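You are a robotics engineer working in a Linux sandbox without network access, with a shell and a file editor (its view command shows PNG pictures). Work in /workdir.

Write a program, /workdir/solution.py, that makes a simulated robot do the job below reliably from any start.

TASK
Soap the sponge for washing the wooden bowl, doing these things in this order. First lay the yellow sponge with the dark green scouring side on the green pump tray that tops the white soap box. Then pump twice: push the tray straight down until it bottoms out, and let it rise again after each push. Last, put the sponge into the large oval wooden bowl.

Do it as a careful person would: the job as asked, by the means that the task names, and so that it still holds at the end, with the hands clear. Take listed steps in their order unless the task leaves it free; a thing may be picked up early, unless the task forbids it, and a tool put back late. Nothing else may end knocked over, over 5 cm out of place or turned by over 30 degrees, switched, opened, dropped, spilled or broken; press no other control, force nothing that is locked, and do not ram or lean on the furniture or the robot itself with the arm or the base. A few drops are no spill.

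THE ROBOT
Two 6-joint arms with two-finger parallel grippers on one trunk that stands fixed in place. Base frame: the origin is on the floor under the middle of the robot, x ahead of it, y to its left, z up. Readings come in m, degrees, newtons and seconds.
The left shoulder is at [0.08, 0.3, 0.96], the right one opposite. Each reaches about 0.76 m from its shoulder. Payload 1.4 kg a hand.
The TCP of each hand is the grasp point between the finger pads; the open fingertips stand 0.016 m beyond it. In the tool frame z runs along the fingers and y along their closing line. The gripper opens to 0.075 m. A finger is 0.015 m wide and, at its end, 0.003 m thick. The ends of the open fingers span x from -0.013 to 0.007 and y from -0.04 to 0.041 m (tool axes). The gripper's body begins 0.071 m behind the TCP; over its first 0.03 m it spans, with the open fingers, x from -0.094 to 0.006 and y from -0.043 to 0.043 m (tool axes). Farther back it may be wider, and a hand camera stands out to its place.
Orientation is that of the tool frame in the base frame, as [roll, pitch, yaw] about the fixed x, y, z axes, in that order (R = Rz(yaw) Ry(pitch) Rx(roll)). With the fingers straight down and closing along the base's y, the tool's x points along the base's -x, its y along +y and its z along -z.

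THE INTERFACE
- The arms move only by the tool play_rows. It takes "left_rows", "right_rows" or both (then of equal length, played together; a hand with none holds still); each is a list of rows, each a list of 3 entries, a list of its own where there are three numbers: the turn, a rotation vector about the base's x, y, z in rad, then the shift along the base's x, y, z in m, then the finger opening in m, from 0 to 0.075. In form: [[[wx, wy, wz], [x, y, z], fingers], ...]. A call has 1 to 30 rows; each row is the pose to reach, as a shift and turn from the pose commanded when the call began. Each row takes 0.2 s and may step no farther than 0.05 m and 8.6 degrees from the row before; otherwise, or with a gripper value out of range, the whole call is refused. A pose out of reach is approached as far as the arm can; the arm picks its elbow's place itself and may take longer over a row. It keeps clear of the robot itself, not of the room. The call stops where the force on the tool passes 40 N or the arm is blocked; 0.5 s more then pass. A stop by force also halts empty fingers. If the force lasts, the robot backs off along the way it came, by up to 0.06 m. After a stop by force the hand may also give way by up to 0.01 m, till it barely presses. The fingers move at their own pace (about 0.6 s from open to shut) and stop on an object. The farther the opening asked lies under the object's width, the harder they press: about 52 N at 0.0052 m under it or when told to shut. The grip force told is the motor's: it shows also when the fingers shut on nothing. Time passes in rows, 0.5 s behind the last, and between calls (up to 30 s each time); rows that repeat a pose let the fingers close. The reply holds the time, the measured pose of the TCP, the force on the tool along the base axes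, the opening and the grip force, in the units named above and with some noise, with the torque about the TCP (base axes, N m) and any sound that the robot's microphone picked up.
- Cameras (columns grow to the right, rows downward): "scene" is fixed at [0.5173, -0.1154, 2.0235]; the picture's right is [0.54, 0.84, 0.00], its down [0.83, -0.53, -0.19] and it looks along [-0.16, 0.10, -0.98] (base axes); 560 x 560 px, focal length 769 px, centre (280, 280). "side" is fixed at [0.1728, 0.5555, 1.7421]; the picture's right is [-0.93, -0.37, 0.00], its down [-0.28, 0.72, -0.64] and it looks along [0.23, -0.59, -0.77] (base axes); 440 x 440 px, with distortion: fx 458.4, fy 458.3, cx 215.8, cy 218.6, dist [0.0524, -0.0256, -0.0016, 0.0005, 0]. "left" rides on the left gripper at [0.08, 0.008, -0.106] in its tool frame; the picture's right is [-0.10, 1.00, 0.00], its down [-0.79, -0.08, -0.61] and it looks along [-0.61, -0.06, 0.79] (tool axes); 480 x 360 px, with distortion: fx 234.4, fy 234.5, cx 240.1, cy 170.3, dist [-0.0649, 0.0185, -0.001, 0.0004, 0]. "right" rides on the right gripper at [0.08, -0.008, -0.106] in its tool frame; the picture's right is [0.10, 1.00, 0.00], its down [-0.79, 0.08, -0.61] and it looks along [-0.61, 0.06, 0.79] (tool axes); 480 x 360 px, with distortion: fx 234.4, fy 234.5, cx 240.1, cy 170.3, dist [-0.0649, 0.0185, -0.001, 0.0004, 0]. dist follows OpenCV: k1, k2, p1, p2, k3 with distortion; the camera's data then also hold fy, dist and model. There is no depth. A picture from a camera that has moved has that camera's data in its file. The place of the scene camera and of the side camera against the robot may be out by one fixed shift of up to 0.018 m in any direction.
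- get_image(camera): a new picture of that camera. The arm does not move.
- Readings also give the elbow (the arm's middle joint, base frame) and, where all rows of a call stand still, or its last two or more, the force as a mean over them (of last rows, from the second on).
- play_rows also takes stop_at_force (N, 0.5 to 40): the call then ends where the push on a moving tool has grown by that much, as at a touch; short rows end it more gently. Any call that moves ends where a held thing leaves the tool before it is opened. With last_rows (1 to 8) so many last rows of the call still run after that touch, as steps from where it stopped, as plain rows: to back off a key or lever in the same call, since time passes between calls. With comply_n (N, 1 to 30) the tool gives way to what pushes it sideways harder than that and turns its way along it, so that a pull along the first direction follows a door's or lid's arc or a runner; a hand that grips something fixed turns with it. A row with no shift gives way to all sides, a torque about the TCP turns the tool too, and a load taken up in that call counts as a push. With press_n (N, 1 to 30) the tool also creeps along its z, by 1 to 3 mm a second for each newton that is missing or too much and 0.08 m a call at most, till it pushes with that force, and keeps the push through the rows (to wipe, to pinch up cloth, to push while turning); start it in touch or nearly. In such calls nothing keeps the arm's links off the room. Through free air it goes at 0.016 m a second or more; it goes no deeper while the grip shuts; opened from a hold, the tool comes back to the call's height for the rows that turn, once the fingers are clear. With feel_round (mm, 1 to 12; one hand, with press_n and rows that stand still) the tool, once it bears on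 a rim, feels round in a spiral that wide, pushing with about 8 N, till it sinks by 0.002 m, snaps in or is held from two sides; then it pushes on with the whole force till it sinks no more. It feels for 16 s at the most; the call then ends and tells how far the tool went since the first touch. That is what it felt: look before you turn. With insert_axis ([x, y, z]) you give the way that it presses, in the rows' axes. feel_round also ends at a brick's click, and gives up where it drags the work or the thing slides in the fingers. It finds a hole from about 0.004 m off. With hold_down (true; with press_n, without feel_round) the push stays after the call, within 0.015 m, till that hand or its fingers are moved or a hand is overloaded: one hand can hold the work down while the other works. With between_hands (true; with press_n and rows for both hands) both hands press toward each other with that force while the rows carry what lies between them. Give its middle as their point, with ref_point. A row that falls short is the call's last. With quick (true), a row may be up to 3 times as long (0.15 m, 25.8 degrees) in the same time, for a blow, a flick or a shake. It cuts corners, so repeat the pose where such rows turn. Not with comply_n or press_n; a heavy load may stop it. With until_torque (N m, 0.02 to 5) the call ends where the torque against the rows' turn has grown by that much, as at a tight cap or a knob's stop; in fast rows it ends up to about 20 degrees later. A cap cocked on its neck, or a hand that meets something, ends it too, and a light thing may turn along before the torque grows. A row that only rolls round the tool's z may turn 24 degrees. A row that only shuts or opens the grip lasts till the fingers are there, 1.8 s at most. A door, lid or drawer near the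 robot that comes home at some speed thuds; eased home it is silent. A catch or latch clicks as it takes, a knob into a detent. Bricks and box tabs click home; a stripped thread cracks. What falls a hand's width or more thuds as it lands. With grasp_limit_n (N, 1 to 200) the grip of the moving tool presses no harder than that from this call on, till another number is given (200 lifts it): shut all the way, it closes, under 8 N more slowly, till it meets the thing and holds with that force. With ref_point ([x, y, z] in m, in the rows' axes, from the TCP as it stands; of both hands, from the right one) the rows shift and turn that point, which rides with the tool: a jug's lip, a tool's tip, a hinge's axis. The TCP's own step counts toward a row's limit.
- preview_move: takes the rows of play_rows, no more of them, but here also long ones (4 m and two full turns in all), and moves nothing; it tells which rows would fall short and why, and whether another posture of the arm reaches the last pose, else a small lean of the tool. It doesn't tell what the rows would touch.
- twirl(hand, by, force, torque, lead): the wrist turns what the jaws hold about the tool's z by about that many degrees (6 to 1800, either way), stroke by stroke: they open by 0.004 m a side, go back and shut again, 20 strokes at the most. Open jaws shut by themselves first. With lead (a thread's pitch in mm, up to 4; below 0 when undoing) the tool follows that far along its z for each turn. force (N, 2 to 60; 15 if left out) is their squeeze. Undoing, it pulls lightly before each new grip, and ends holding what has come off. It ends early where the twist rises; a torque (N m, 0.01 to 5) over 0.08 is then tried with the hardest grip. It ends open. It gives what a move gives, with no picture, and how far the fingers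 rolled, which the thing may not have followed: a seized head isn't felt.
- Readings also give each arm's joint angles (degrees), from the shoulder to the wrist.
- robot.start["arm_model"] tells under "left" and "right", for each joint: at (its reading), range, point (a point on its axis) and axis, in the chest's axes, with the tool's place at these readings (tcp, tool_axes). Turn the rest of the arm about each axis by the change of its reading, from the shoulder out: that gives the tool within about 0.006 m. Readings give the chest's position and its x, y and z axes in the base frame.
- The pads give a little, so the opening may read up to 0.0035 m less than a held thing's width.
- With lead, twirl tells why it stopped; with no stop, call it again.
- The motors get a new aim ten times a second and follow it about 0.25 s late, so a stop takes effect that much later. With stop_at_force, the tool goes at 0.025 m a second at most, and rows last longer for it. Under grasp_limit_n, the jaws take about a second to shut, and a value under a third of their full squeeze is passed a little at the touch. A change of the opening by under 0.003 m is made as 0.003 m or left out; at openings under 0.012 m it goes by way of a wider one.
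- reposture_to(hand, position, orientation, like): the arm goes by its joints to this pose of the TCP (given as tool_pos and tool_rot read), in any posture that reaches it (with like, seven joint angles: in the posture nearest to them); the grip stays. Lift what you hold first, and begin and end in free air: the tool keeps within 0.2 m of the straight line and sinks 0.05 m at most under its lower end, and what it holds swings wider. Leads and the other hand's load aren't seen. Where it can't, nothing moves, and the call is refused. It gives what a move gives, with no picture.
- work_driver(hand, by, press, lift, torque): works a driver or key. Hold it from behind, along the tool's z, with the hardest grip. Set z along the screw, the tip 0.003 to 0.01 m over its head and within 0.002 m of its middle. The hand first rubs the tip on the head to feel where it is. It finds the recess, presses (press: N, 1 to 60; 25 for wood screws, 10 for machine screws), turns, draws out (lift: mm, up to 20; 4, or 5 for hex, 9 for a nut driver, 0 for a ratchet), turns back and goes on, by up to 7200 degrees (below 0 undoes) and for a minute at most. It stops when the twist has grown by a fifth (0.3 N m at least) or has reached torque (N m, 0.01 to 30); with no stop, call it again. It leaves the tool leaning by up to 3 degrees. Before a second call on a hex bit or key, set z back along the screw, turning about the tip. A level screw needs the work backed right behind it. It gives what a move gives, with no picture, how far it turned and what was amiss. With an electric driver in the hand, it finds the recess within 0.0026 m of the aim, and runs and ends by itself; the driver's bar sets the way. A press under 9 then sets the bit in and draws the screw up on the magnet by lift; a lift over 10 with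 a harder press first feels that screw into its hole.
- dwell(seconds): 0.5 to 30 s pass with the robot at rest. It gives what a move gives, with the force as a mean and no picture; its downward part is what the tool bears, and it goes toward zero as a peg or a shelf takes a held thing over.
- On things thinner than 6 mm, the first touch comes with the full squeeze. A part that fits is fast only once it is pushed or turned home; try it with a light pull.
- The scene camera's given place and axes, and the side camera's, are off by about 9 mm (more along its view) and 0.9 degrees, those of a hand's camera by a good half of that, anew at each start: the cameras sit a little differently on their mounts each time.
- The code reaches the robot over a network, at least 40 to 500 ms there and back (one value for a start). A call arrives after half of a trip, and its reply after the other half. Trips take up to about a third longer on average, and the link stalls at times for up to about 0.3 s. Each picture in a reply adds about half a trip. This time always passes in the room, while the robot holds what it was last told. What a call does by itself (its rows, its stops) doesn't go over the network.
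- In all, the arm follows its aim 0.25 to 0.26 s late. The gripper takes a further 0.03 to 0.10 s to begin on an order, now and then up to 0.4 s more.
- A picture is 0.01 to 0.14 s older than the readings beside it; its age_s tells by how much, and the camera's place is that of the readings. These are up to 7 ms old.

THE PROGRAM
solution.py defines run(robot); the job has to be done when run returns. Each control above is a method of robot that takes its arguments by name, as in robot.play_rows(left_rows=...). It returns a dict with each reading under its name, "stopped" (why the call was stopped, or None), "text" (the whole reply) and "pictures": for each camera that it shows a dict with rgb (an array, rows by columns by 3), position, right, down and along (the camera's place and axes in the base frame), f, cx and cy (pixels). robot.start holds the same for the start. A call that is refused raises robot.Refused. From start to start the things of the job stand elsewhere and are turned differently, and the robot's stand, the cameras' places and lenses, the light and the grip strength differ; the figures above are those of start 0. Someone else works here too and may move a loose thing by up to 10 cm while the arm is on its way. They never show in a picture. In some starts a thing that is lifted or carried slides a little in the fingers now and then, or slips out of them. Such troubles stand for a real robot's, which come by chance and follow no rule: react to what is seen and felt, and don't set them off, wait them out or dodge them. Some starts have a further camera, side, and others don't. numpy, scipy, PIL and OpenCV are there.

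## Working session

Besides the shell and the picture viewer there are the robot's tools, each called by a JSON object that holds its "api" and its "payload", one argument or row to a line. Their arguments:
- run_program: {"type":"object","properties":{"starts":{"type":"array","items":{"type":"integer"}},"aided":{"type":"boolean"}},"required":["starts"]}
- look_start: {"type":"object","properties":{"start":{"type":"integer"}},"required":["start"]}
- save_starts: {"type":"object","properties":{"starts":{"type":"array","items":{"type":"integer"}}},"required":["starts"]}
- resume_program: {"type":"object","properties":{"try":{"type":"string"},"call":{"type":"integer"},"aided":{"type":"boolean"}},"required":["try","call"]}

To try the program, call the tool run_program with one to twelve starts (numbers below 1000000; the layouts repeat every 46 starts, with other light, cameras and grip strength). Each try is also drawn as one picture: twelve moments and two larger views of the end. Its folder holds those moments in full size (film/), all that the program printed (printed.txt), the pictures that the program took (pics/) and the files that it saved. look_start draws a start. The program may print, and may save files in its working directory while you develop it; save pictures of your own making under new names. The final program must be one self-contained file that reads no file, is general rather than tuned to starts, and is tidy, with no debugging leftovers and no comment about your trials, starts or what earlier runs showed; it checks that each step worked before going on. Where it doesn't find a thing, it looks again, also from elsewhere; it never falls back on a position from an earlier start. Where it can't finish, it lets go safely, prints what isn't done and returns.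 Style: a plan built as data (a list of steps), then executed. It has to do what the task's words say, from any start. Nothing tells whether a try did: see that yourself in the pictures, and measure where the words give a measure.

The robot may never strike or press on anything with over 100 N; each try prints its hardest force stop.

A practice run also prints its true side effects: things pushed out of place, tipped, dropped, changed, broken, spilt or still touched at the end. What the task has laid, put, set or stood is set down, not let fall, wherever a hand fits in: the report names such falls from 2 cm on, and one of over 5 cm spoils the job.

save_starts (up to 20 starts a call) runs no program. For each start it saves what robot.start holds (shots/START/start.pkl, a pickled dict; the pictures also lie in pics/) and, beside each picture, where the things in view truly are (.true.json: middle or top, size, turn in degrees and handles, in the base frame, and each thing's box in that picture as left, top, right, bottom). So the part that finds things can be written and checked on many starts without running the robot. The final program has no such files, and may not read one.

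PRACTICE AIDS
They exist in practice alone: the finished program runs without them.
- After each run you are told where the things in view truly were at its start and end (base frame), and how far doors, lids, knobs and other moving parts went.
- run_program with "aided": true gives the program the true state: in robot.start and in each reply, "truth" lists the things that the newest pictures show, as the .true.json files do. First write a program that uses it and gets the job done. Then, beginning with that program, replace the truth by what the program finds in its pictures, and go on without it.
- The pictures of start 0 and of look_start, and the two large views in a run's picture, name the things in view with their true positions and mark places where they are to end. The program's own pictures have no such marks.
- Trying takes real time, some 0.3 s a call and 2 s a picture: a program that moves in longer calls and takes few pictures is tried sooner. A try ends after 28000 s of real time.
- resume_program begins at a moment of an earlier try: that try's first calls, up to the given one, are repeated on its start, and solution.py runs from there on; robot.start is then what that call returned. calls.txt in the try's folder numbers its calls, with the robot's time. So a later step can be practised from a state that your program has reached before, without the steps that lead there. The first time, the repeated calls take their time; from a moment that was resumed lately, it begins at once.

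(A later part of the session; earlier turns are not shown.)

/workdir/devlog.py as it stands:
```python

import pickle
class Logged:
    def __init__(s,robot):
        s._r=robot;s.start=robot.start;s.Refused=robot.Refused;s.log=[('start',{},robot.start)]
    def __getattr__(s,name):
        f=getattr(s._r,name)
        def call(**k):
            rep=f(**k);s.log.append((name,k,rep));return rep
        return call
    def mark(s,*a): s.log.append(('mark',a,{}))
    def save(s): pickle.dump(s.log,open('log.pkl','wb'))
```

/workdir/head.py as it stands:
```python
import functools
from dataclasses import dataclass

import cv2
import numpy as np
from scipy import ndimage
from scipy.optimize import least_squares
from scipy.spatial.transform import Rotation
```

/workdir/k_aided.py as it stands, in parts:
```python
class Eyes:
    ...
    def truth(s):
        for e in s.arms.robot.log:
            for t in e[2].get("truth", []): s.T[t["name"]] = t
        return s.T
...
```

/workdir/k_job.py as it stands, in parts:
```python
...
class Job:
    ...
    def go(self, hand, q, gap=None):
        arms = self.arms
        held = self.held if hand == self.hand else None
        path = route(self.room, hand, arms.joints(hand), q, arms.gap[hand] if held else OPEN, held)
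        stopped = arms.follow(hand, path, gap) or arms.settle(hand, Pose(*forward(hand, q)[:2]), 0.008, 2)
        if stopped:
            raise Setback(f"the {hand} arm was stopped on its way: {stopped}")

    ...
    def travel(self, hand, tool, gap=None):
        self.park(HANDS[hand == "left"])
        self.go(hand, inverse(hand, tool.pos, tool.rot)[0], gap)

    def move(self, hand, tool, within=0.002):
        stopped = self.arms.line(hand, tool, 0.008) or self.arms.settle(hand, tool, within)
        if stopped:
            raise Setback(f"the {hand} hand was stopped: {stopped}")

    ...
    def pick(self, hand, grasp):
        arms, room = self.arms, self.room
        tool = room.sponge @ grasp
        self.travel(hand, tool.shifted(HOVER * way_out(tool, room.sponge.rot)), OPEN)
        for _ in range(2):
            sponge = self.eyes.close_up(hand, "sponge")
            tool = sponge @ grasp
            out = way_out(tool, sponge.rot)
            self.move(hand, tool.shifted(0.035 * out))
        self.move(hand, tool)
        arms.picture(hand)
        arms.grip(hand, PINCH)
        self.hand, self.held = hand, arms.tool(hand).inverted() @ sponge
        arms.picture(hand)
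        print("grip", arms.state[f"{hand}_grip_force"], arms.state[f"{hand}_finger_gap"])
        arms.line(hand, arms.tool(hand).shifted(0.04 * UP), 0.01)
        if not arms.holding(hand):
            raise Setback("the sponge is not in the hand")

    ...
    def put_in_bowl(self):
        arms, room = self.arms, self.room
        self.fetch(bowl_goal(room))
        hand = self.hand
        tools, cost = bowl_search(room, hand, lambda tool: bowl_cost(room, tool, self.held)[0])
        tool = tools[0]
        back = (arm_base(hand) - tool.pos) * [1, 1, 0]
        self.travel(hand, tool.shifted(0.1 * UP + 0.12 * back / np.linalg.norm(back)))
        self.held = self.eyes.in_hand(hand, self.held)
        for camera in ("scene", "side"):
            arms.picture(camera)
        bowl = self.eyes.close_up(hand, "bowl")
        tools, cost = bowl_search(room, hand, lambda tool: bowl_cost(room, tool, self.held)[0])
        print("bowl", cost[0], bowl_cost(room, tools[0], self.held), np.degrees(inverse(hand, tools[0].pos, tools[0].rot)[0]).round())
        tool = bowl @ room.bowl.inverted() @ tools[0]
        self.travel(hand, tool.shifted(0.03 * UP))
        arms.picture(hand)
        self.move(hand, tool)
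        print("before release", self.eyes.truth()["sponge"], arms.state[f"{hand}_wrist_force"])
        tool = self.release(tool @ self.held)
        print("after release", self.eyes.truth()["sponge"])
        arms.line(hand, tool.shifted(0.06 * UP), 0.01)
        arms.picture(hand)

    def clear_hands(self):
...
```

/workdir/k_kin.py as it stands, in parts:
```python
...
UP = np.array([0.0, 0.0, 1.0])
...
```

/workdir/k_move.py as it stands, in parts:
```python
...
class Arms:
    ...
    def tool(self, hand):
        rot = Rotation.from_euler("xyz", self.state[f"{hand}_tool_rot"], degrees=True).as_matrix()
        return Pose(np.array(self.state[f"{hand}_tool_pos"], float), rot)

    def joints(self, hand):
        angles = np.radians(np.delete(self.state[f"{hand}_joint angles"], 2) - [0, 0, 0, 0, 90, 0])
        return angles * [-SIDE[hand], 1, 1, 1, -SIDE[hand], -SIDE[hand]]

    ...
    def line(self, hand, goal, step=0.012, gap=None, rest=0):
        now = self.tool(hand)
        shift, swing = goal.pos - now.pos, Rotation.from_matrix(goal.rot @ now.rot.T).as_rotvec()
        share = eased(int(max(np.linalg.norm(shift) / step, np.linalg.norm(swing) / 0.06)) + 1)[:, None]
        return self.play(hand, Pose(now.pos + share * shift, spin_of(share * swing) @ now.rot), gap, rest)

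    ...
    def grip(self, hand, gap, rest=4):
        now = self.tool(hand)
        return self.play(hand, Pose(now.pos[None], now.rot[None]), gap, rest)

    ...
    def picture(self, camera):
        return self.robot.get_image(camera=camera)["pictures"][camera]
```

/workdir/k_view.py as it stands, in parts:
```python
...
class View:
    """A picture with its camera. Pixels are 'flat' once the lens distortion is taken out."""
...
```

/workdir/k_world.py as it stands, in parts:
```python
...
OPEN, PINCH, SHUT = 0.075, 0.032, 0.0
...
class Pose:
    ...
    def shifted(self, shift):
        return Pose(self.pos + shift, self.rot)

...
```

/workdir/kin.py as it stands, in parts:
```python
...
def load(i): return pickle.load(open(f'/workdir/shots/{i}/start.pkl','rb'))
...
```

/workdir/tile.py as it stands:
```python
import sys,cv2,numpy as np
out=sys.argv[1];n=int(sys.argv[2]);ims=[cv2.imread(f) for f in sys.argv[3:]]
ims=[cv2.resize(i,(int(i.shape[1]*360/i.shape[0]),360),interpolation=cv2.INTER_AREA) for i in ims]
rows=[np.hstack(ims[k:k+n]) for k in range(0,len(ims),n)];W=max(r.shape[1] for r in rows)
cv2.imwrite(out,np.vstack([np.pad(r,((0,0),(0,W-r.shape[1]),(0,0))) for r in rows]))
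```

{"api": "run_program", "payload": {
  "starts": [0,22,3],
  "aided": true
}}

```text
start 0: the program crashed; ended at 163 s after 89 calls; force stops 1, the hardest at 40 N; side effects: washing sponge is still touched; picture: runs/008_start0/film.png
truly, at the start (base frame, m): sponge middle [0.41, -0.054, 0.926]; washing-up soap caddy middle [0.418, 0.106, 0.93], turned -104.0 degrees; soap caddy tray middle [0.418, 0.106, 0.954], slid to -0.0 (shut 0.0, open 0.008); wooden dough bowl middle [0.746, -0.178, 0.962], turned -3.0 degrees; linen top drawer middle [0.603, -0.106, 0.755], slid to 0.0 (shut 0.0, open 0.43); sink cupboard right door middle [0.409, 0.351, 0.512], turned to 0.0 degrees (shut 0.0, open 105.0)
truly, at the end (base frame, m): sponge middle [0.71, -0.154, 0.962]; washing-up soap caddy middle [0.412, 0.107, 0.93], turned -105.0 degrees; soap caddy tray middle [0.412, 0.107, 0.954], slid to -0.0 (shut 0.0, open 0.008); wooden dough bowl middle [0.746, -0.178, 0.962], turned -3.0 degrees; linen top drawer middle [0.603, -0.106, 0.755], slid to 0.0 (shut 0.0, open 0.43); terracotta bowl middle [0.784, 0.11, 0.953], turned -90.0 degrees; second splashback socket switch middle [0.977, -0.072, 1.142], turned to 7.0 degrees (shut -7.0, open 7.0); splashback socket switch middle [0.977, -0.042, 1.142], turned to -7.0 degrees (shut -7.0, open 7.0); linen middle drawer middle [0.59, -0.106, 0.511], slid to 0.0 (shut 0.0, open 0.43)
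truly, parts that move: soap caddy tray slides from 0 (shut) to 8 (open) mm: -0 at the start, -0 to 8 on the way, -0 at the end; linen top drawer slides from 0 (shut) to 430 (open) mm: 0 at the start, 0 to 0 on the way, 0 at the end; sink cupboard right door turns from 0 (shut) to 105 (open) degrees: 0 at the start, 0 to 0 on the way, 0 at the end; second splashback socket switch turns from -7 (shut) to 7 (open) degrees: 7 at the start, 7 to 7 on the way, 7 at the end; splashback socket switch turns from -7 (shut) to 7 (open) degrees: -7 at the start, -7 to -7 on the way, -7 at the end; linen middle drawer slides from 0 (shut) to 430 (open) mm: 0 at the start, 0 to 0 on the way, 0 at the end
fetch right 0.20068808609558664 40.0 0.0 relay right 7.23097951434781
grip 9.0 0.0334
seat 10 0.012626073489610763
pump 1.4237404718805473 left [ 0.30116527 -0.16210262 -0.93969262]
  push 16.0 mm 4.9 N 0.008
  push 19.3 mm 5.5 N 0.008
  push 22.2 mm 6.5 N 0.008
pump 0.5473711473309829 left [ 0.30097984 -0.16244665 -0.93969262]
  push 17.1 mm 3.0 N 0.008
  push 21.6 mm 4.9 N 0.008
fetch right 9.477608177843285 59.99999999999999 0.0 relay right 16.415938730048225
grip 3.4 0.0323
bowl 6.834645911136794 (np.float64(5.460011055717527), np.float64(0.031752073102911296), np.float64(-7.306429009017873e-05)) [14. 54. 43. 33. 10. 52.]
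Traceback (most recent call last):
  File "solution.py", line 795, in run
    step(job)
    ~~~~^^^^^
  File "solution.py", line 764, in put_in_bowl
    self.travel(hand, tool.shifted(0.03 * UP))
    ~~~~~~~~~~~^^^^^^^^^^^^^^^^^^^^^^^^^^^^^^^
  File "solution.py", line 596, in travel
    self.go(hand, inverse(hand, tool.pos, tool.rot)[0], gap)
    ~~~~~~~^^^^^^^^^^^^^^^^^^^^^^^^^^^^^^^^^^^^^^^^^^^^^^^^^
  File "solution.py", line 588, in go
    raise Setback(f"the {hand} arm was stopped on its way: {stopped}")
<run_path>.Setback: the right arm was stopped on its way: stopped in row 3 (right hand): the force on the tool passed its limit at 40 N (the readings are from after the stop); the commanded pose is now the measured one

start 22: the program crashed; ended at 130 s after 78 calls; force stops 1, the hardest at 40 N; side effects: washing sponge is still touched; picture: runs/008_start22/film.png
truly, at the start (base frame, m): sponge middle [0.398, -0.096, 0.926]; washing-up soap caddy middle [0.377, 0.098, 0.93], turned -73.0 degrees; soap caddy tray middle [0.377, 0.098, 0.954], slid to -0.0 (shut 0.0, open 0.008); wooden dough bowl middle [0.817, -0.283, 0.962], turned -83.0 degrees; linen top drawer middle [0.553, -0.156, 0.755], slid to 0.0 (shut 0.0, open 0.43)
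truly, at the end (base frame, m): sponge middle [0.752, -0.24, 0.987]; washing-up soap caddy middle [0.399, 0.058, 0.93], turned -72.0 degrees; soap caddy tray middle [0.399, 0.058, 0.954], slid to -0.0 (shut 0.0, open 0.008); wooden dough bowl middle [0.817, -0.283, 0.962], turned -83.0 degrees; second splashback socket switch middle [0.927, -0.122, 1.142], turned to 7.0 degrees (shut -7.0, open 7.0); splashback socket switch middle [0.927, -0.092, 1.142], turned to -7.0 degrees (shut -7.0, open 7.0); terracotta bowl middle [0.838, 0.06, 0.953], turned -90.0 degrees; linen top drawer middle [0.553, -0.156, 0.755], slid to 0.0 (shut 0.0, open 0.43)
truly, parts that move: soap caddy tray slides from 0 (shut) to 8 (open) mm: -0 at the start, -0 to 8 on the way, -0 at the end; linen top drawer slides from 0 (shut) to 430 (open) mm: 0 at the start, 0 to 0 on the way, 0 at the end; linen middle drawer slides from 0 (shut) to 430 (open) mm: 0 at the start, 0 to 0 on the way, 0 at the end; second splashback socket switch turns from -7 (shut) to 7 (open) degrees: 7 at the start, 7 to 7 on the way, 7 at the end; splashback socket switch turns from -7 (shut) to 7 (open) degrees: -7 at the start, -7 to -7 on the way, -7 at the end
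fetch left 0.2903854420120421 29.999999999999996 0.0 relay left 7.339768158061425
grip 9.3 0.0333
seat 10 0.07837652202479826
pump 0.6957872379125782 left [ 0.27663953 -0.20111776 -0.93969262]
  push 17.0 mm 2.2 N 0.008
  push 19.9 mm 3.9 N 0.008
  push 24.0 mm 6.6 N 0.008
pump 0.5520912848486261 left [ 0.27702999 -0.20057957 -0.93969262]
  push 17.0 mm 2.4 N 0.008
  push 20.4 mm 4.0 N 0.008
fetch right 12.842144336530522 -20.0 -0.026 relay left 18.96973386185188
grip 6.9 0.033
bowl 9.073517213907753 (np.float64(7.694987935514428), np.float64(0.043068467407457525), np.float64(-5.419630268194836e-05)) [ 3. 56. 41. 16. -9.  1.]
Traceback (most recent call last):
  File "solution.py", line 795, in run
    step(job)
    ~~~~^^^^^
  File "solution.py", line 764, in put_in_bowl
    self.travel(hand, tool.shifted(0.03 * UP))
    ~~~~~~~~~~~^^^^^^^^^^^^^^^^^^^^^^^^^^^^^^^
  File "solution.py", line 596, in travel
    self.go(hand, inverse(hand, tool.pos, tool.rot)[0], gap)
    ~~~~~~~^^^^^^^^^^^^^^^^^^^^^^^^^^^^^^^^^^^^^^^^^^^^^^^^^
  File "solution.py", line 588, in go
    raise Setback(f"the {hand} arm was stopped on its way: {stopped}")
<run_path>.Setback: the right arm was stopped on its way: stopped in row 4 (right hand): the force on the tool passed its limit at 40 N (the readings are from after the stop); the commanded pose is now the measured one

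start 3: the program crashed; ended at 69 s after 39 calls; force stops 0; side effects: washing sponge is still touched; picture: runs/008_start3/film.png
truly, at the start (base frame, m): sponge middle [0.574, -0.012, 0.926]; washing-up soap caddy middle [0.534, 0.143, 0.93], turned -161.0 degrees; soap caddy tray middle [0.534, 0.143, 0.954], slid to -0.0 (shut 0.0, open 0.008); wooden dough bowl middle [0.645, -0.238, 0.962], turned -7.0 degrees; linen top drawer middle [0.603, -0.106, 0.755], slid to 0.0 (shut 0.0, open 0.43); sink cupboard right door middle [0.409, 0.351, 0.512], turned to 0.0 degrees (shut 0.0, open 105.0)
truly, at the end (base frame, m): sponge middle [0.54, 0.009, 0.975]; washing-up soap caddy middle [0.534, 0.143, 0.93], turned -161.0 degrees; soap caddy tray middle [0.534, 0.143, 0.954], slid to -0.0 (shut 0.0, open 0.008); wooden dough bowl middle [0.645, -0.238, 0.962], turned -7.0 degrees; linen top drawer middle [0.603, -0.106, 0.755], slid to 0.0 (shut 0.0, open 0.43); terracotta bowl middle [0.797, 0.11, 0.953], turned -90.0 degrees
truly, parts that move: soap caddy tray slides from 0 (shut) to 8 (open) mm: -0 at the start, -0 to -0 on the way, -0 at the end; linen top drawer slides from 0 (shut) to 430 (open) mm: 0 at the start, 0 to 0 on the way, 0 at the end; sink cupboard right door turns from 0 (shut) to 105 (open) degrees: 0 at the start, 0 to 0 on the way, 0 at the end; splashback socket switch turns from -7 (shut) to 7 (open) degrees: -7 at the start, -7 to -7 on the way, -7 at the end; second splashback socket switch turns from -7 (shut) to 7 (open) degrees: 7 at the start, 7 to 7 on the way, 7 at the end
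fetch left inf -20.0 -0.026 relay left inf
drag 1.4037333412861326 left [ 0.5494807  -0.33353692 -0.76604444]
dragged [6.4, -4.5, 5.3] [-0.06510831  0.04096341 -0.01325671]
[-0.033  0.021  0.017] -5.830801539160256
fetch right 3.0515332619365045 50.0 0.026 relay right 10.11110567796635
grip 0.9 0.0324
Traceback (most recent call last):
  File "solution.py", line 795, in run
    step(job)
    ~~~~^^^^^
  File "solution.py", line 714, in lay_on_tray
    self.fetch({hand: np.min(access(room, hand, seats) + askew[:, None], 0) for hand in HANDS})
    ~~~~~~~~~~^^^^^^^^^^^^^^^^^^^^^^^^^^^^^^^^^^^^^^^^^^^^^^^^^^^^^^^^^^^^^^^^^^^^^^^^^^^^^^^^^
  File "solution.py", line 678, in fetch
    return self.pick(hand, GRASPS[index])
           ~~~~~~~~~^^^^^^^^^^^^^^^^^^^^^
  File "solution.py", line 631, in pick
    raise Setback("the sponge is not in the hand")
<run_path>.Setback: the sponge is not in the hand
```

```bash
cd /workdir && cat > dump.py <<'E'
import pickle,sys,numpy as np
np.set_printoptions(precision=3,suppress=True,linewidth=220)
L=pickle.load(open(sys.argv[1]+'/log.pkl','rb'));a=int(sys.argv[2]);b=int(sys.argv[3]) if len(sys.argv)>3 else None
T={};n=0
for i,(name,k,r) in enumerate(L):
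    if name not in('mark','start'): n+=1
    for t in r.get('truth',[]): T[t['name']]=t
    if i not in range(len(L))[a:b]: continue
    tr=(T['sponge']['centre'],T.get('soap caddy tray',{}).get('now')) if 'sponge' in T else ''
    if name=='mark': print(i,'==',*k)
    elif name=='get_image': print(i,f'#{n}','pic',k['camera'])
    elif name=='play_rows':
        h='left' if 'left_rows' in k else 'right';rows=k[h+'_rows']
        print(i,f'#{n}',h[0],len(rows),np.array(rows[-1][1]),'->',np.array(r[h+'_tool_pos']),np.delete(r[h+'_joint angles'],2).round().astype(int),'F',r[h+'_wrist_force'],'g',r[h+'_finger_gap'],r[h+'_grip_force'],*tr,(r['stopped'] or '')[:70])
E
python dump.py runs/008_start0 -12; python dump.py runs/008_start22 -8;  python dump.py runs/008_start3 -24; ls runs/008_start0/pics | tail -8;  python tile.py view/a.png 3 runs/008_start0/film/1[01]*.png runs/008_start22/film/1[01]*.png runs/008_start3/film/1[01]*.png
```

```text
83 #78 pic right
84 #79 r 5 [0. 0. 0.] -> [0.427 0.101 0.984] [ 40  26  89  12  59 -21] F [0.5, 0.7, 1.4] g 0.0323 3.4 [0.429, 0.124, 0.989] 0.0017 
85 #80 pic right
86 #81 r 5 [0.   0.   0.04] -> [0.427 0.099 1.01 ] [ 40  26  82  21  59 -21] F [-1.7, -0.4, -2.4] g 0.0323 4.3 [0.428, 0.123, 1.015] -0.0 
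87 #82 r 30 [ 0.149 -0.257  0.066] -> [ 0.574 -0.156  1.087] [ 15  20  71  36 100  52] F [-6.1, -0.6, -4.2] g 0.0323 3.5 [0.609, -0.171, 1.087] -0.0 
88 #83 r 1 [ 0.001 -0.005 -0.001] -> [ 0.575 -0.162  1.086] [ 14  21  71  37 100  51] F [-2.5, -0.4, -0.6] g 0.0323 3.7 [0.61, -0.177, 1.086] -0.0 
89 #84 r 3 [ 0.002 -0.001 -0.011] -> [ 0.576 -0.164  1.078] [ 14  21  73  36 100  51] F [1.0, 0.2, 2.6] g 0.0323 4.1 [0.611, -0.179, 1.077] -0.0 
90 #85 pic scene
91 #86 pic side
92 #87 pic right
93 #88 r 28 [ 0.117  0.032 -0.067] -> [ 0.695 -0.132  0.997] [14 61 22 47 99 52] F [7.8, 1.8, 0.4] g 0.0323 3.9 [0.713, -0.152, 0.958] -0.0 
94 #89 r 3 [-0.002  0.     0.014] -> [ 0.681 -0.134  0.96 ] [14 62 24 50 99 52] F [2.3, 0.6, -1.4] g 0.0323 3.8 [0.709, -0.154, 0.961] -0.0 stopped in row 3 (right hand): the force on the tool passed its limit 
76 #71 r 4 [0.   0.   0.04] -> [0.404 0.029 1.035] [ 33  33  55  79  72 104] F [-5.7, -4.0, -3.4] g 0.033 6.6 [0.396, 0.058, 1.02] -0.0 
77 #72 r 29 [ 0.226 -0.281  0.076] -> [ 0.629 -0.247  1.101] [ 3 22 74 17 81  1] F [-1.6, 1.3, -1.8] g 0.033 7.3 [0.631, -0.244, 1.046] -0.0 
78 #73 r 3 [ 0.001 -0.005  0.01 ] -> [ 0.632 -0.252  1.11 ] [ 2 22 73 17 81  0] F [-3.4, 0.1, -2.8] g 0.033 7.3 [0.635, -0.248, 1.055] -0.0 
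79 #74 pic scene
80 #75 pic side
81 #76 pic right
82 #77 r 22 [ 0.118  0.01  -0.063] -> [ 0.756 -0.245  1.063] [ 2 61 22 26 81  1] F [8.3, 1.3, 1.2] g 0.033 7.2 [0.754, -0.237, 0.983] -0.0 
83 #78 r 4 [-0.007  0.004 -0.016] -> [ 0.751 -0.244  1.038] [ 2 60 25 27 81  0] F [4.3, 0.6, 1.6] g 0.033 6.7 [0.752, -0.24, 0.987] -0.0 stopped in row 4 (right hand): the force on the tool passed its limit 
18 #16 l 3 [-0.001  0.001 -0.021] -> [ 0.569 -0.009  0.968] [ 36  39  69  30  94 -86] F [3.3, -4.1, 7.7] g 0.0396 0.0 [0.574, -0.012, 0.926] -0.0 
19 #17 l 4 [-0.004  0.003 -0.016] -> [ 0.569 -0.009  0.966] [ 36  39  70  29  94 -86] F [1.9, -2.2, 7.6] g 0.0396 0.0 [0.574, -0.012, 0.926] -0.0 
20 #18 l 3 [-0.004  0.002 -0.014] -> [ 0.568 -0.009  0.965] [ 36  39  70  29  94 -86] F [-0.8, -0.5, 8.9] g 0.0396 0.0 [0.574, -0.011, 0.926] -0.0 
21 #19 l 3 [-0.003  0.002 -0.012] -> [ 0.568 -0.009  0.962] [ 36  39  70  30  94 -86] F [-3.5, 1.2, 9.1] g 0.0396 0.1 [0.574, -0.011, 0.926] -0.0 
22 #20 pic left
23 #21 l 13 [-0.085  0.052  0.   ] -> [0.5   0.034 0.947] [ 37  20 103  12  94 -86] F [6.4, -4.5, 5.3] g 0.0392 0.0 [0.541, 0.009, 0.943] -0.0 
24 #22 pic left
25 #23 l 6 [0.   0.   0.07] -> [0.461 0.062 0.956] [ 37  18  96  36  93 -84] F [0.7, 0.7, -1.4] g 0.04 0.0 [0.541, 0.009, 0.943] -0.0 
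26 #24 pic left
27 #25 l 30 [-0.276  0.238  0.107] -> [0.185 0.298 1.069] [  3 -38 108  86  92   3] F [-0.4, -2.4, -2.2] g 0.04 0.1 [0.541, 0.009, 0.943] -0.0 
28 #26 r 28 [ 0.329  0.265 -0.055] -> [ 0.513 -0.035  1.011] [ 22  29  72  37  59 -21] F [-7.8, -1.5, -4.2] g 0.0742 0.0 [0.541, 0.009, 0.943] -0.0 
29 #27 pic right
30 #28 r 3 [ 0.007  0.009 -0.021] -> [ 0.521 -0.028  0.991] [ 23  32  71  35  59 -21] F [-5.1, -2.9, -1.4] g 0.0742 0.1 [0.541, 0.009, 0.943] -0.0 
31 #29 r 1 [-0.001  0.002 -0.001] -> [ 0.522 -0.026  0.992] [ 23  32  72  34  59 -21] F [2.9, -0.3, 1.9] g 0.0742 0.1 [0.541, 0.009, 0.943] -0.0 
32 #30 pic right
33 #31 r 1 [-0.002 -0.    -0.001] -> [ 0.519 -0.026  0.986] [ 23  32  72  34  59 -21] F [-7.2, -3.6, -2.1] g 0.0742 0.0 [0.541, 0.009, 0.943] -0.0 
34 #32 r 1 [0.001 0.    0.004] -> [ 0.519 -0.026  0.988] [ 23  32  72  34  59 -21] F [-5.1, -2.2, -3.5] g 0.0742 0.1 [0.541, 0.009, 0.943] -0.0 
35 #33 r 1 [0.001 0.    0.003] -> [ 0.52  -0.026  0.991] [ 23  32  72  35  59 -21] F [2.0, -0.3, 0.7] g 0.0742 0.1 [0.541, 0.009, 0.943] -0.0 
36 #34 r 5 [ 0.007  0.013 -0.032] -> [ 0.528 -0.013  0.969] [ 24  34  74  29  59 -20] F [-1.3, -2.0, 1.2] g 0.0742 0.1 [0.541, 0.009, 0.943] -0.0 
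37 #35 r 3 [-0.001 -0.    -0.01 ] -> [ 0.528 -0.012  0.958] [ 24  35  74  28  60 -20] F [-3.5, -2.3, -0.1] g 0.0742 0.0 [0.541, 0.009, 0.943] -0.0 
38 #36 pic right
39 #37 r 5 [0. 0. 0.] -> [ 0.529 -0.012  0.955] [ 24  35  74  28  60 -19] F [0.8, -0.7, 0.6] g 0.0324 0.9 [0.542, 0.009, 0.943] -0.0 
40 #38 pic right
41 #39 r 5 [0.   0.   0.04] -> [ 0.527 -0.013  0.989] [ 24  35  66  37  60 -19] F [-4.6, -2.0, -2.6] g 0.0324 0.3 [0.54, 0.009, 0.975] -0.0 
101_right.json
101_right.png
107_scene.json
107_scene.png
108_side.json
108_side.png
109_right.json
109_right.png
```

View /workdir/runs/008_start0/film.png

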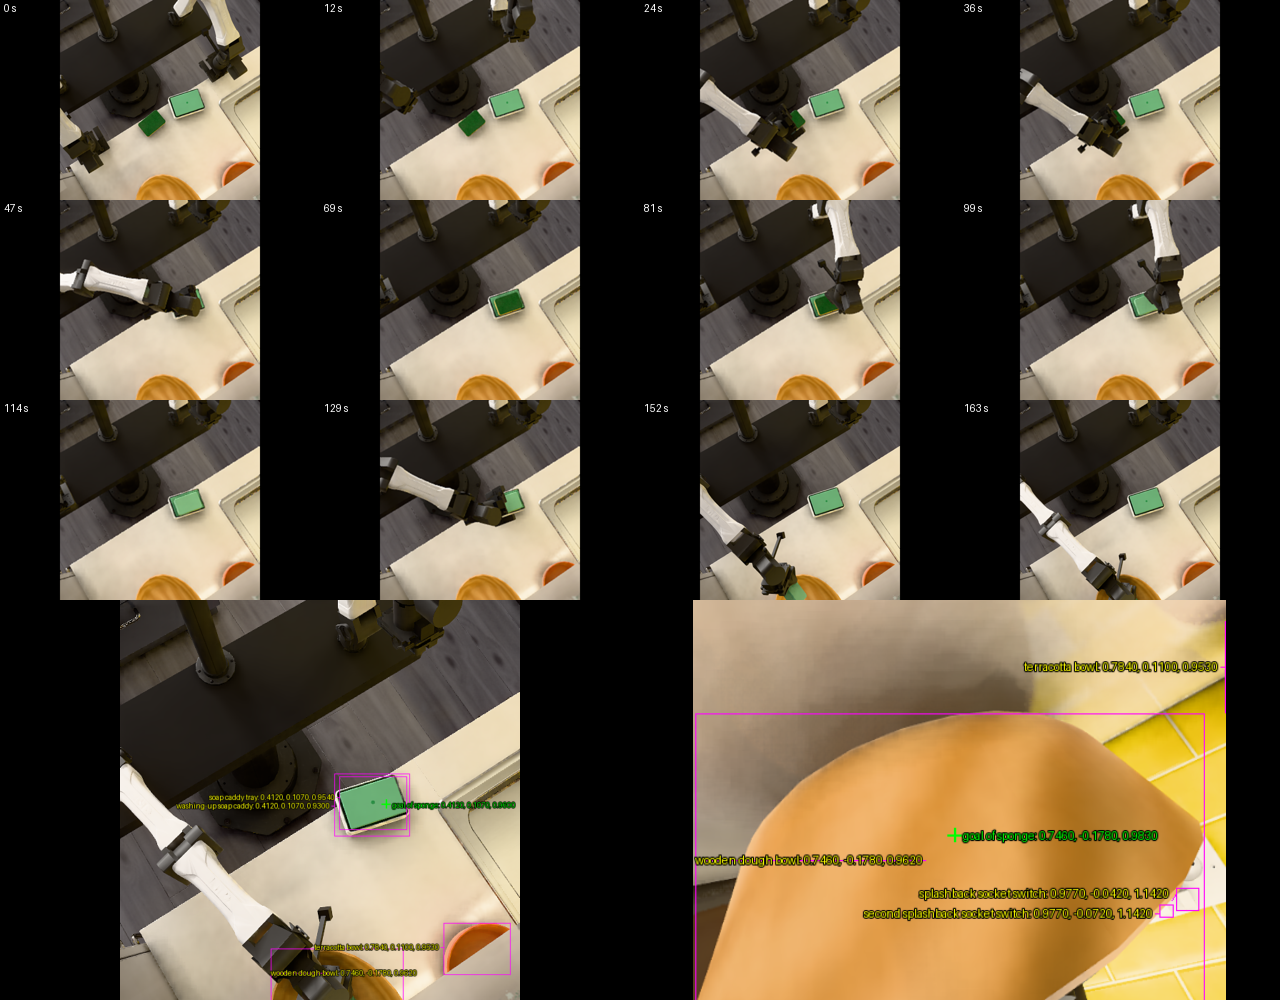

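```bash
cd /workdir && cat > pics.py <<'E'
import pickle,sys,numpy as np,cv2
# pics.py out ncols run:idx,idx ...
out=sys.argv[1];n=int(sys.argv[2]);ims=[]
for a in sys.argv[3:]:
    d,ix=a.split(':');L=pickle.load(open(f'runs/{d}/log.pkl','rb'))
    for i in map(int,ix.split(',')):
        im=np.array(next(iter(L[i][2]['pictures'].values()))['rgb'],np.uint8)[:,:,::-1]
        im=cv2.resize(im,(int(im.shape[1]*300/im.shape[0]),300),interpolation=cv2.INTER_AREA);cv2.putText(im,f'{d} {i}',(3,14),0,0.5,(255,0,255),1);ims.append(im)
rows=[np.hstack(ims[k:k+n]) for k in range(0,len(ims),n)];W=max(r.shape[1] for r in rows)
cv2.imwrite(out,np.vstack([np.pad(r,((0,0),(0,W-r.shape[1]),(0,0))) for r in rows]))
E
python dump.py runs/008_start0 72 87; python pics.py view/a.png 4 008_start0:76,83,85,92 008_start3:22,24,26,32 008_start22:73,75,81
```

```text
72 #67 r 7 [ 0.043  0.03  -0.027] -> [0.416 0.073 1.035] [ 38  19  87  21  56 -22] F [-3.0, -1.7, -1.2] g 0.075 0.1 [0.425, 0.102, 0.973] -0.0 
73 #68 pic right
74 #69 r 3 [ 0.005  0.014 -0.019] -> [0.421 0.085 1.015] [ 39  22  87  18  58 -22] F [-3.6, -3.9, -0.7] g 0.075 0.0 [0.425, 0.102, 0.973] -0.0 
75 #70 pic right
76 #71 r 1 [0.    0.001 0.001] -> [0.423 0.086 1.017] [ 39  22  87  17  58 -22] F [-2.1, -1.7, 0.5] g 0.075 0.0 [0.425, 0.102, 0.973] -0.0 
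77 #72 r 1 [-0.002 -0.    -0.001] -> [0.424 0.086 1.018] [ 38  22  87  17  57 -22] F [-5.6, -2.7, -0.4] g 0.075 0.1 [0.425, 0.102, 0.973] -0.0 
78 #73 r 1 [-0.003  0.    -0.002] -> [0.421 0.088 1.017] [ 39  22  88  17  57 -22] F [1.2, 0.0, 1.9] g 0.075 0.0 [0.425, 0.102, 0.973] -0.0 
79 #74 r 5 [ 0.004  0.014 -0.032] -> [0.423 0.104 0.995] [ 40  25  89  11  57 -21] F [-0.4, -0.7, 3.1] g 0.075 0.1 [0.426, 0.11, 0.974] 0.0058 
80 #75 r 3 [ 0.002 -0.002 -0.01 ] -> [0.424 0.104 0.98 ] [ 40  26  90  10  58 -20] F [1.0, 0.2, 2.2] g 0.075 0.1 [0.416, 0.123, 0.987] 0.0027 
81 #76 r 2 [ 0.001 -0.002  0.005] -> [0.425 0.102 0.98 ] [ 40  26  90  10  59 -21] F [-2.7, -1.0, -0.2] g 0.075 0.1 [0.416, 0.123, 0.985] 0.0041 
82 #77 r 2 [-0.    -0.     0.005] -> [0.425 0.102 0.982] [ 40  26  89  12  59 -21] F [-3.8, -2.1, -1.0] g 0.075 0.0 [0.416, 0.123, 0.988] 0.0011 
83 #78 pic right
84 #79 r 5 [0. 0. 0.] -> [0.427 0.101 0.984] [ 40  26  89  12  59 -21] F [0.5, 0.7, 1.4] g 0.0323 3.4 [0.429, 0.124, 0.989] 0.0017 
85 #80 pic right
86 #81 r 5 [0.   0.   0.04] -> [0.427 0.099 1.01 ] [ 40  26  82  21  59 -21] F [-1.7, -0.4, -2.4] g 0.0323 4.3 [0.428, 0.123, 1.015] -0.0 Traceback (most recent call last):
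  File "/workdir/pics.py", line 7, in <module>
    im=np.array(next(iter(L[i][2]['pictures'].values()))['rgb'],np.uint8)[:,:,::-1]
                ~~~~^^^^^^^^^^^^^^^^^^^^^^^^^^^^^^^^^^^^
StopIteration
```

```bash
cd /workdir && python dump.py runs/008_start22 64 77;  python dump.py runs/008_start22 8 36
```

```text
64 #59 l 20 [-0.208  0.24   0.012] -> [0.19  0.299 1.063] [  0 -37 110  84  90   1] F [0.7, -1.4, 1.7] g 0.0 41.9 [0.397, 0.056, 0.973] -0.0 
65 #60 r 23 [ 0.226  0.32  -0.021] -> [0.41  0.018 1.044] [ 31  35  49  84  72 102] F [-9.3, -4.9, -5.2] g 0.0748 0.1 [0.397, 0.056, 0.973] -0.0 
66 #61 pic right
67 #62 r 3 [-0.002  0.007 -0.021] -> [0.41  0.026 1.013] [ 32  36  56  78  72 103] F [4.1, 2.5, 0.6] g 0.0748 0.0 [0.397, 0.056, 0.973] -0.0 
68 #63 r 2 [-0.002 -0.001  0.01 ] -> [0.408 0.026 1.022] [ 32  35  56  78  72 103] F [3.5, 1.4, 0.4] g 0.0748 0.0 [0.397, 0.056, 0.973] -0.0 
69 #64 pic right
70 #65 r 1 [-0.    -0.001  0.001] -> [0.408 0.026 1.023] [ 32  34  56  78  72 103] F [4.5, 2.5, -0.2] g 0.0748 0.0 [0.397, 0.056, 0.973] -0.0 
71 #66 r 5 [-0.002  0.006 -0.034] -> [0.405 0.031 0.992] [ 33  33  65  70  72 104] F [5.8, 2.5, 1.8] g 0.0748 0.1 [0.397, 0.056, 0.973] -0.0 
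72 #67 r 1 [ 0.001  0.    -0.004] -> [0.406 0.031 0.989] [ 33  33  66  69  72 104] F [5.1, 3.4, 0.3] g 0.0748 0.1 [0.397, 0.056, 0.973] -0.0 
73 #68 pic right
74 #69 r 5 [0. 0. 0.] -> [0.406 0.031 0.989] [ 33  33  66  69  72 104] F [2.7, 0.9, 0.1] g 0.033 6.9 [0.398, 0.06, 0.974] 0.0002 
75 #70 pic right
76 #71 r 4 [0.   0.   0.04] -> [0.404 0.029 1.035] [ 33  33  55  79  72 104] F [-5.7, -4.0, -3.4] g 0.033 6.6 [0.396, 0.058, 1.02] -0.0 
8 == lay the sponge on the tray
9 #7 r 8 [-0.056 -0.091 -0.058] -> [ 0.183 -0.3    1.063] [  0 -38 110  86  90  -1] F [0.2, -0.1, 2.1] g 0.0 42.3 [0.398, -0.096, 0.926] -0.0 
10 #8 l 16 [ 0.147 -0.293 -0.13 ] -> [ 0.387 -0.08   0.993] [48 36 57 58 86 -6] F [-3.1, 4.4, -0.7] g 0.075 0.1 [0.398, -0.096, 0.926] -0.0 
11 #9 pic left
12 #10 l 3 [ 0.005 -0.007 -0.022] -> [ 0.393 -0.09   0.977] [49 37 58 54 86 -6] F [-0.5, 1.8, 1.6] g 0.075 0.1 [0.398, -0.096, 0.926] -0.0 
13 #11 l 2 [-0.001  0.002 -0.005] -> [ 0.391 -0.088  0.967] [49 37 60 53 87 -6] F [2.3, -1.8, 1.4] g 0.075 0.1 [0.398, -0.096, 0.926] -0.0 
14 #12 l 1 [0.001 0.    0.005] -> [ 0.392 -0.087  0.967] [49 37 60 53 87 -6] F [0.3, 0.4, -1.2] g 0.075 0.0 [0.398, -0.096, 0.926] -0.0 
15 #13 l 1 [ 0.001 -0.     0.004] -> [ 0.393 -0.087  0.968] [49 37 60 53 87 -6] F [5.4, -6.9, 0.8] g 0.075 0.1 [0.398, -0.096, 0.926] -0.0 
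16 #14 pic left
17 #15 l 1 [-0.001 -0.001  0.003] -> [ 0.392 -0.088  0.97 ] [49 37 60 54 87 -6] F [-2.4, 2.2, -3.3] g 0.075 0.1 [0.398, -0.096, 0.926] -0.0 
18 #16 l 5 [ 0.006 -0.008 -0.032] -> [ 0.397 -0.097  0.951] [49 38 63 48 87 -6] F [-4.6, 4.7, -1.1] g 0.075 0.1 [0.398, -0.096, 0.926] -0.0 
19 #17 l 3 [ 0.001  0.001 -0.013] -> [ 0.398 -0.096  0.937] [49 39 64 47 87 -6] F [1.3, -1.1, 1.8] g 0.075 0.0 [0.398, -0.096, 0.926] -0.0 
20 #18 pic left
21 #19 l 5 [0. 0. 0.] -> [ 0.399 -0.097  0.939] [49 39 64 47 86 -6] F [-1.2, 1.4, 1.0] g 0.0333 9.3 [0.399, -0.097, 0.927] -0.0 stopped in row 4 (left hand): the held thing left the tool; the comman
22 #20 pic left
23 #21 l 5 [0.   0.   0.04] -> [ 0.399 -0.096  0.982] [49 40 53 56 86 -6] F [-5.1, 6.5, -2.9] g 0.0335 9.8 [0.399, -0.097, 0.968] -0.0 
24 #22 l 13 [-0.026  0.209  0.056] -> [0.374 0.111 1.033] [ 26   9  84  66  68 -43] F [6.9, -2.8, 4.6] g 0.0335 9.5 [0.371, 0.109, 1.022] -0.0 
25 #23 pic left
26 #24 l 9 [ 0.025 -0.054 -0.026] -> [0.396 0.061 1.01 ] [ 31  17  80  59  70 -37] F [-3.8, 3.0, -2.2] g 0.0335 9.8 [0.395, 0.061, 0.999] -0.0 
27 #25 l 2 [ 0.003 -0.005 -0.003] -> [0.399 0.056 1.008] [ 31  18  80  59  70 -36] F [-5.2, 3.7, -4.0] g 0.0335 10.2 [0.397, 0.056, 0.997] -0.0 
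28 #26 l 3 [ 0.     0.    -0.017] -> [0.402 0.054 0.995] [ 32  18  82  55  71 -36] F [0.6, 0.2, 1.8] g 0.0335 10.7 [0.401, 0.054, 0.984] -0.0 
29 #27 l 2 [-0.003  0.002 -0.004] -> [0.399 0.056 0.987] [ 32  18  84  54  71 -36] F [6.4, -1.5, 3.2] g 0.0335 9.4 [0.398, 0.056, 0.976] -0.0 
30 #28 l 1 [-0.     0.     0.004] -> [0.398 0.058 0.987] [ 32  18  84  55  71 -36] F [-2.6, 1.5, -2.0] g 0.0335 10.2 [0.396, 0.057, 0.976] -0.0 
31 #29 l 1 [ 0.001 -0.001  0.004] -> [0.399 0.057 0.989] [ 31  18  84  55  70 -37] F [0.3, -0.8, -2.3] g 0.0335 9.6 [0.397, 0.056, 0.977] -0.0 
32 #30 pic left
33 #31 l 5 [0. 0. 0.] -> [0.399 0.057 0.989] [ 32  18  84  55  70 -36] F [-0.7, 0.2, -1.4] g 0.0746 0.1 [0.397, 0.055, 0.973] -0.0 
34 #32 pic left
35 #33 l 6 [-0.005  0.017  0.057] -> [0.395 0.072 1.044] [ 30  17  72  68  70 -38] F [-0.9, -0.4, -2.5] g 0.0746 0.2 [0.397, 0.055, 0.973] -0.0 
```

```bash
cd /workdir && python pics.py view/a.png 4 008_start0:73,75,83,92 008_start3:22,24,26,32 008_start22:66,73,75,81 008_start22:11,22,25,32
```

```text
(no output)
```

View /workdir/view/a.png

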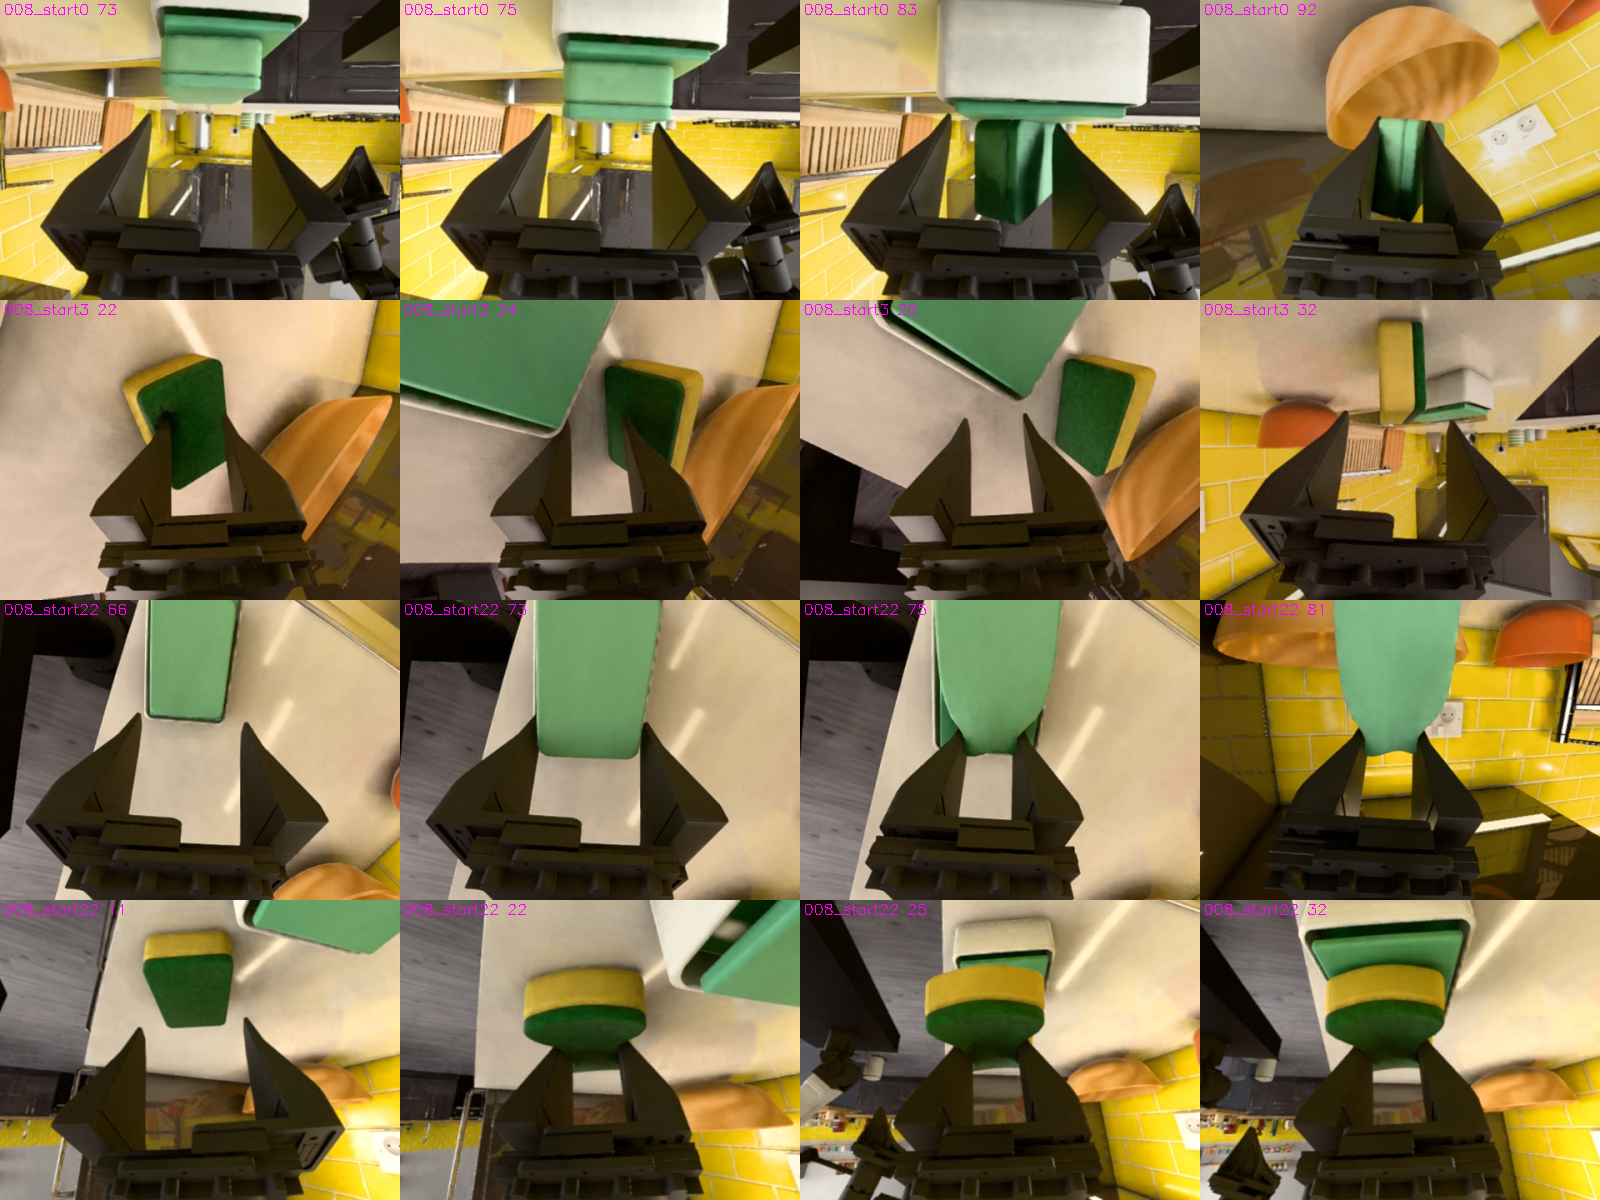

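```bash
cd /workdir && python dump.py runs/008_start0 0 | grep -E "pic|==" | tr '\n' ';'; python dump.py runs/008_start22 0 | grep -E "pic|==" | tr '\n' ';'; cat > chroma.py <<'E'
import pickle,sys
for f in ('head.py','k_kin.py','k_world.py','k_view.py'): exec(open(f).read())
ims=[]
for a in sys.argv[1:]:
    d,ix=a.split(':');L=pickle.load(open(f'runs/{d}/log.pkl','rb'))
    for i in map(int,ix.split(',')):
        v=View(next(iter(L[i][2]['pictures'].values())))
        g=(v.hue>75)&(v.hue<175)&(v.sat>0.12)
        c=cv2.applyColorMap(np.clip((v.sat-0.2)/0.45*255,0,255).astype(np.uint8),cv2.COLORMAP_JET)*g[...,None]
        h=cv2.applyColorMap(np.clip((v.hue-100)/60*255,0,255).astype(np.uint8),cv2.COLORMAP_JET)*g[...,None]
        ims.append(np.vstack([x[:220,110:370] for x in ((v.rgb[...,::-1]*255).astype(np.uint8),c,h)]))
cv2.imwrite('view/a.png',np.hstack(ims))
E
python chroma.py 008_start0:73,75 008_start22:66,69
```

```text
1 == find the sponge, the soap box and the bowl;6 #5 pic scene;7 #6 pic right;8 #7 pic left;9 #8 pic side;10 == lay the sponge on the tray;13 #11 pic right;18 #16 pic right;24 #22 pic right;26 #24 pic right;30 #28 pic right;36 #34 pic right;38 #36 pic right;40 #38 pic right;41 == pump the first time;45 #42 pic left;54 #51 pic left;57 #54 pic left;58 == pump the second time;60 #56 pic left;65 #61 pic left;68 #64 pic left;69 == put the sponge into the bowl;73 #68 pic right;75 #70 pic right;83 #78 pic right;85 #80 pic right;90 #85 pic scene;91 #86 pic side;92 #87 pic right;1 == find the sponge, the soap box and the bowl;4 #3 pic scene;5 #4 pic right;6 #5 pic left;7 #6 pic side;8 == lay the sponge on the tray;11 #9 pic left;16 #14 pic left;20 #18 pic left;22 #20 pic left;25 #23 pic left;32 #30 pic left;34 #32 pic left;36 #34 pic left;37 == pump the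 first time;40 #37 pic left;47 #44 pic left;50 #47 pic left;51 == pump the second time;53 #49 pic left;59 #55 pic left;62 #58 pic left;63 == put the sponge into the bowl;66 #61 pic right;69 #64 pic right;73 #68 pic right;75 #70 pic right;79 #74 pic scene;80 #75 pic side;81 #76 pic right;
```

```bash
cd /workdir && python chroma.py 008_start0:57,68,73 008_start22:50,62,66
```

```text
(no output)
```

View /workdir/view/a.png

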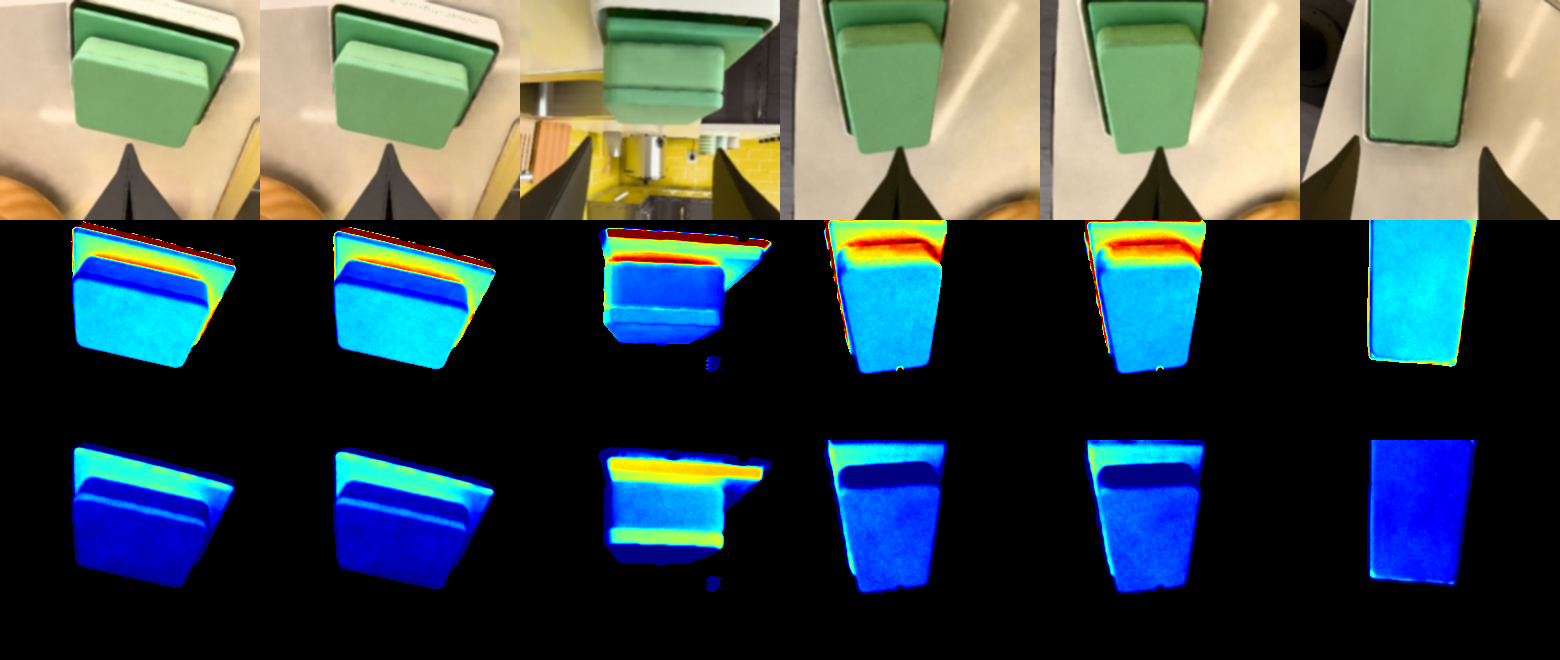

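```bash
cd /workdir && python - <<'E'
s=open('k_job.py').read()
s=s.replace('''        self.travel(hand, tool.shifted(0.03 * UP))
        arms.picture(hand)
        self.move(hand, tool)
''','''        origin = arms.joints(hand)
        self.travel(hand, tool)
        self.move(hand, tool)
''').replace('''        arms.line(hand, tool.shifted(0.06 * UP), 0.01)
        arms.picture(hand)
''','''        self.go(hand, origin)
        print("at rest", self.eyes.truth()["sponge"])
        arms.picture(hand)
''').replace('''        self.move(hand, tool)
        arms.picture(hand)
        arms.grip(hand, PINCH)''','''        self.move(hand, tool)
        arms.picture(hand)
        arms.grip(hand, PINCH)''')
open('k_job.py','w').write(s)
E
cat head.py k_kin.py k_world.py k_view.py k_plan.py k_move.py k_aided.py devlog.py k_job.py > solution.py
```

```text
(no output)
```

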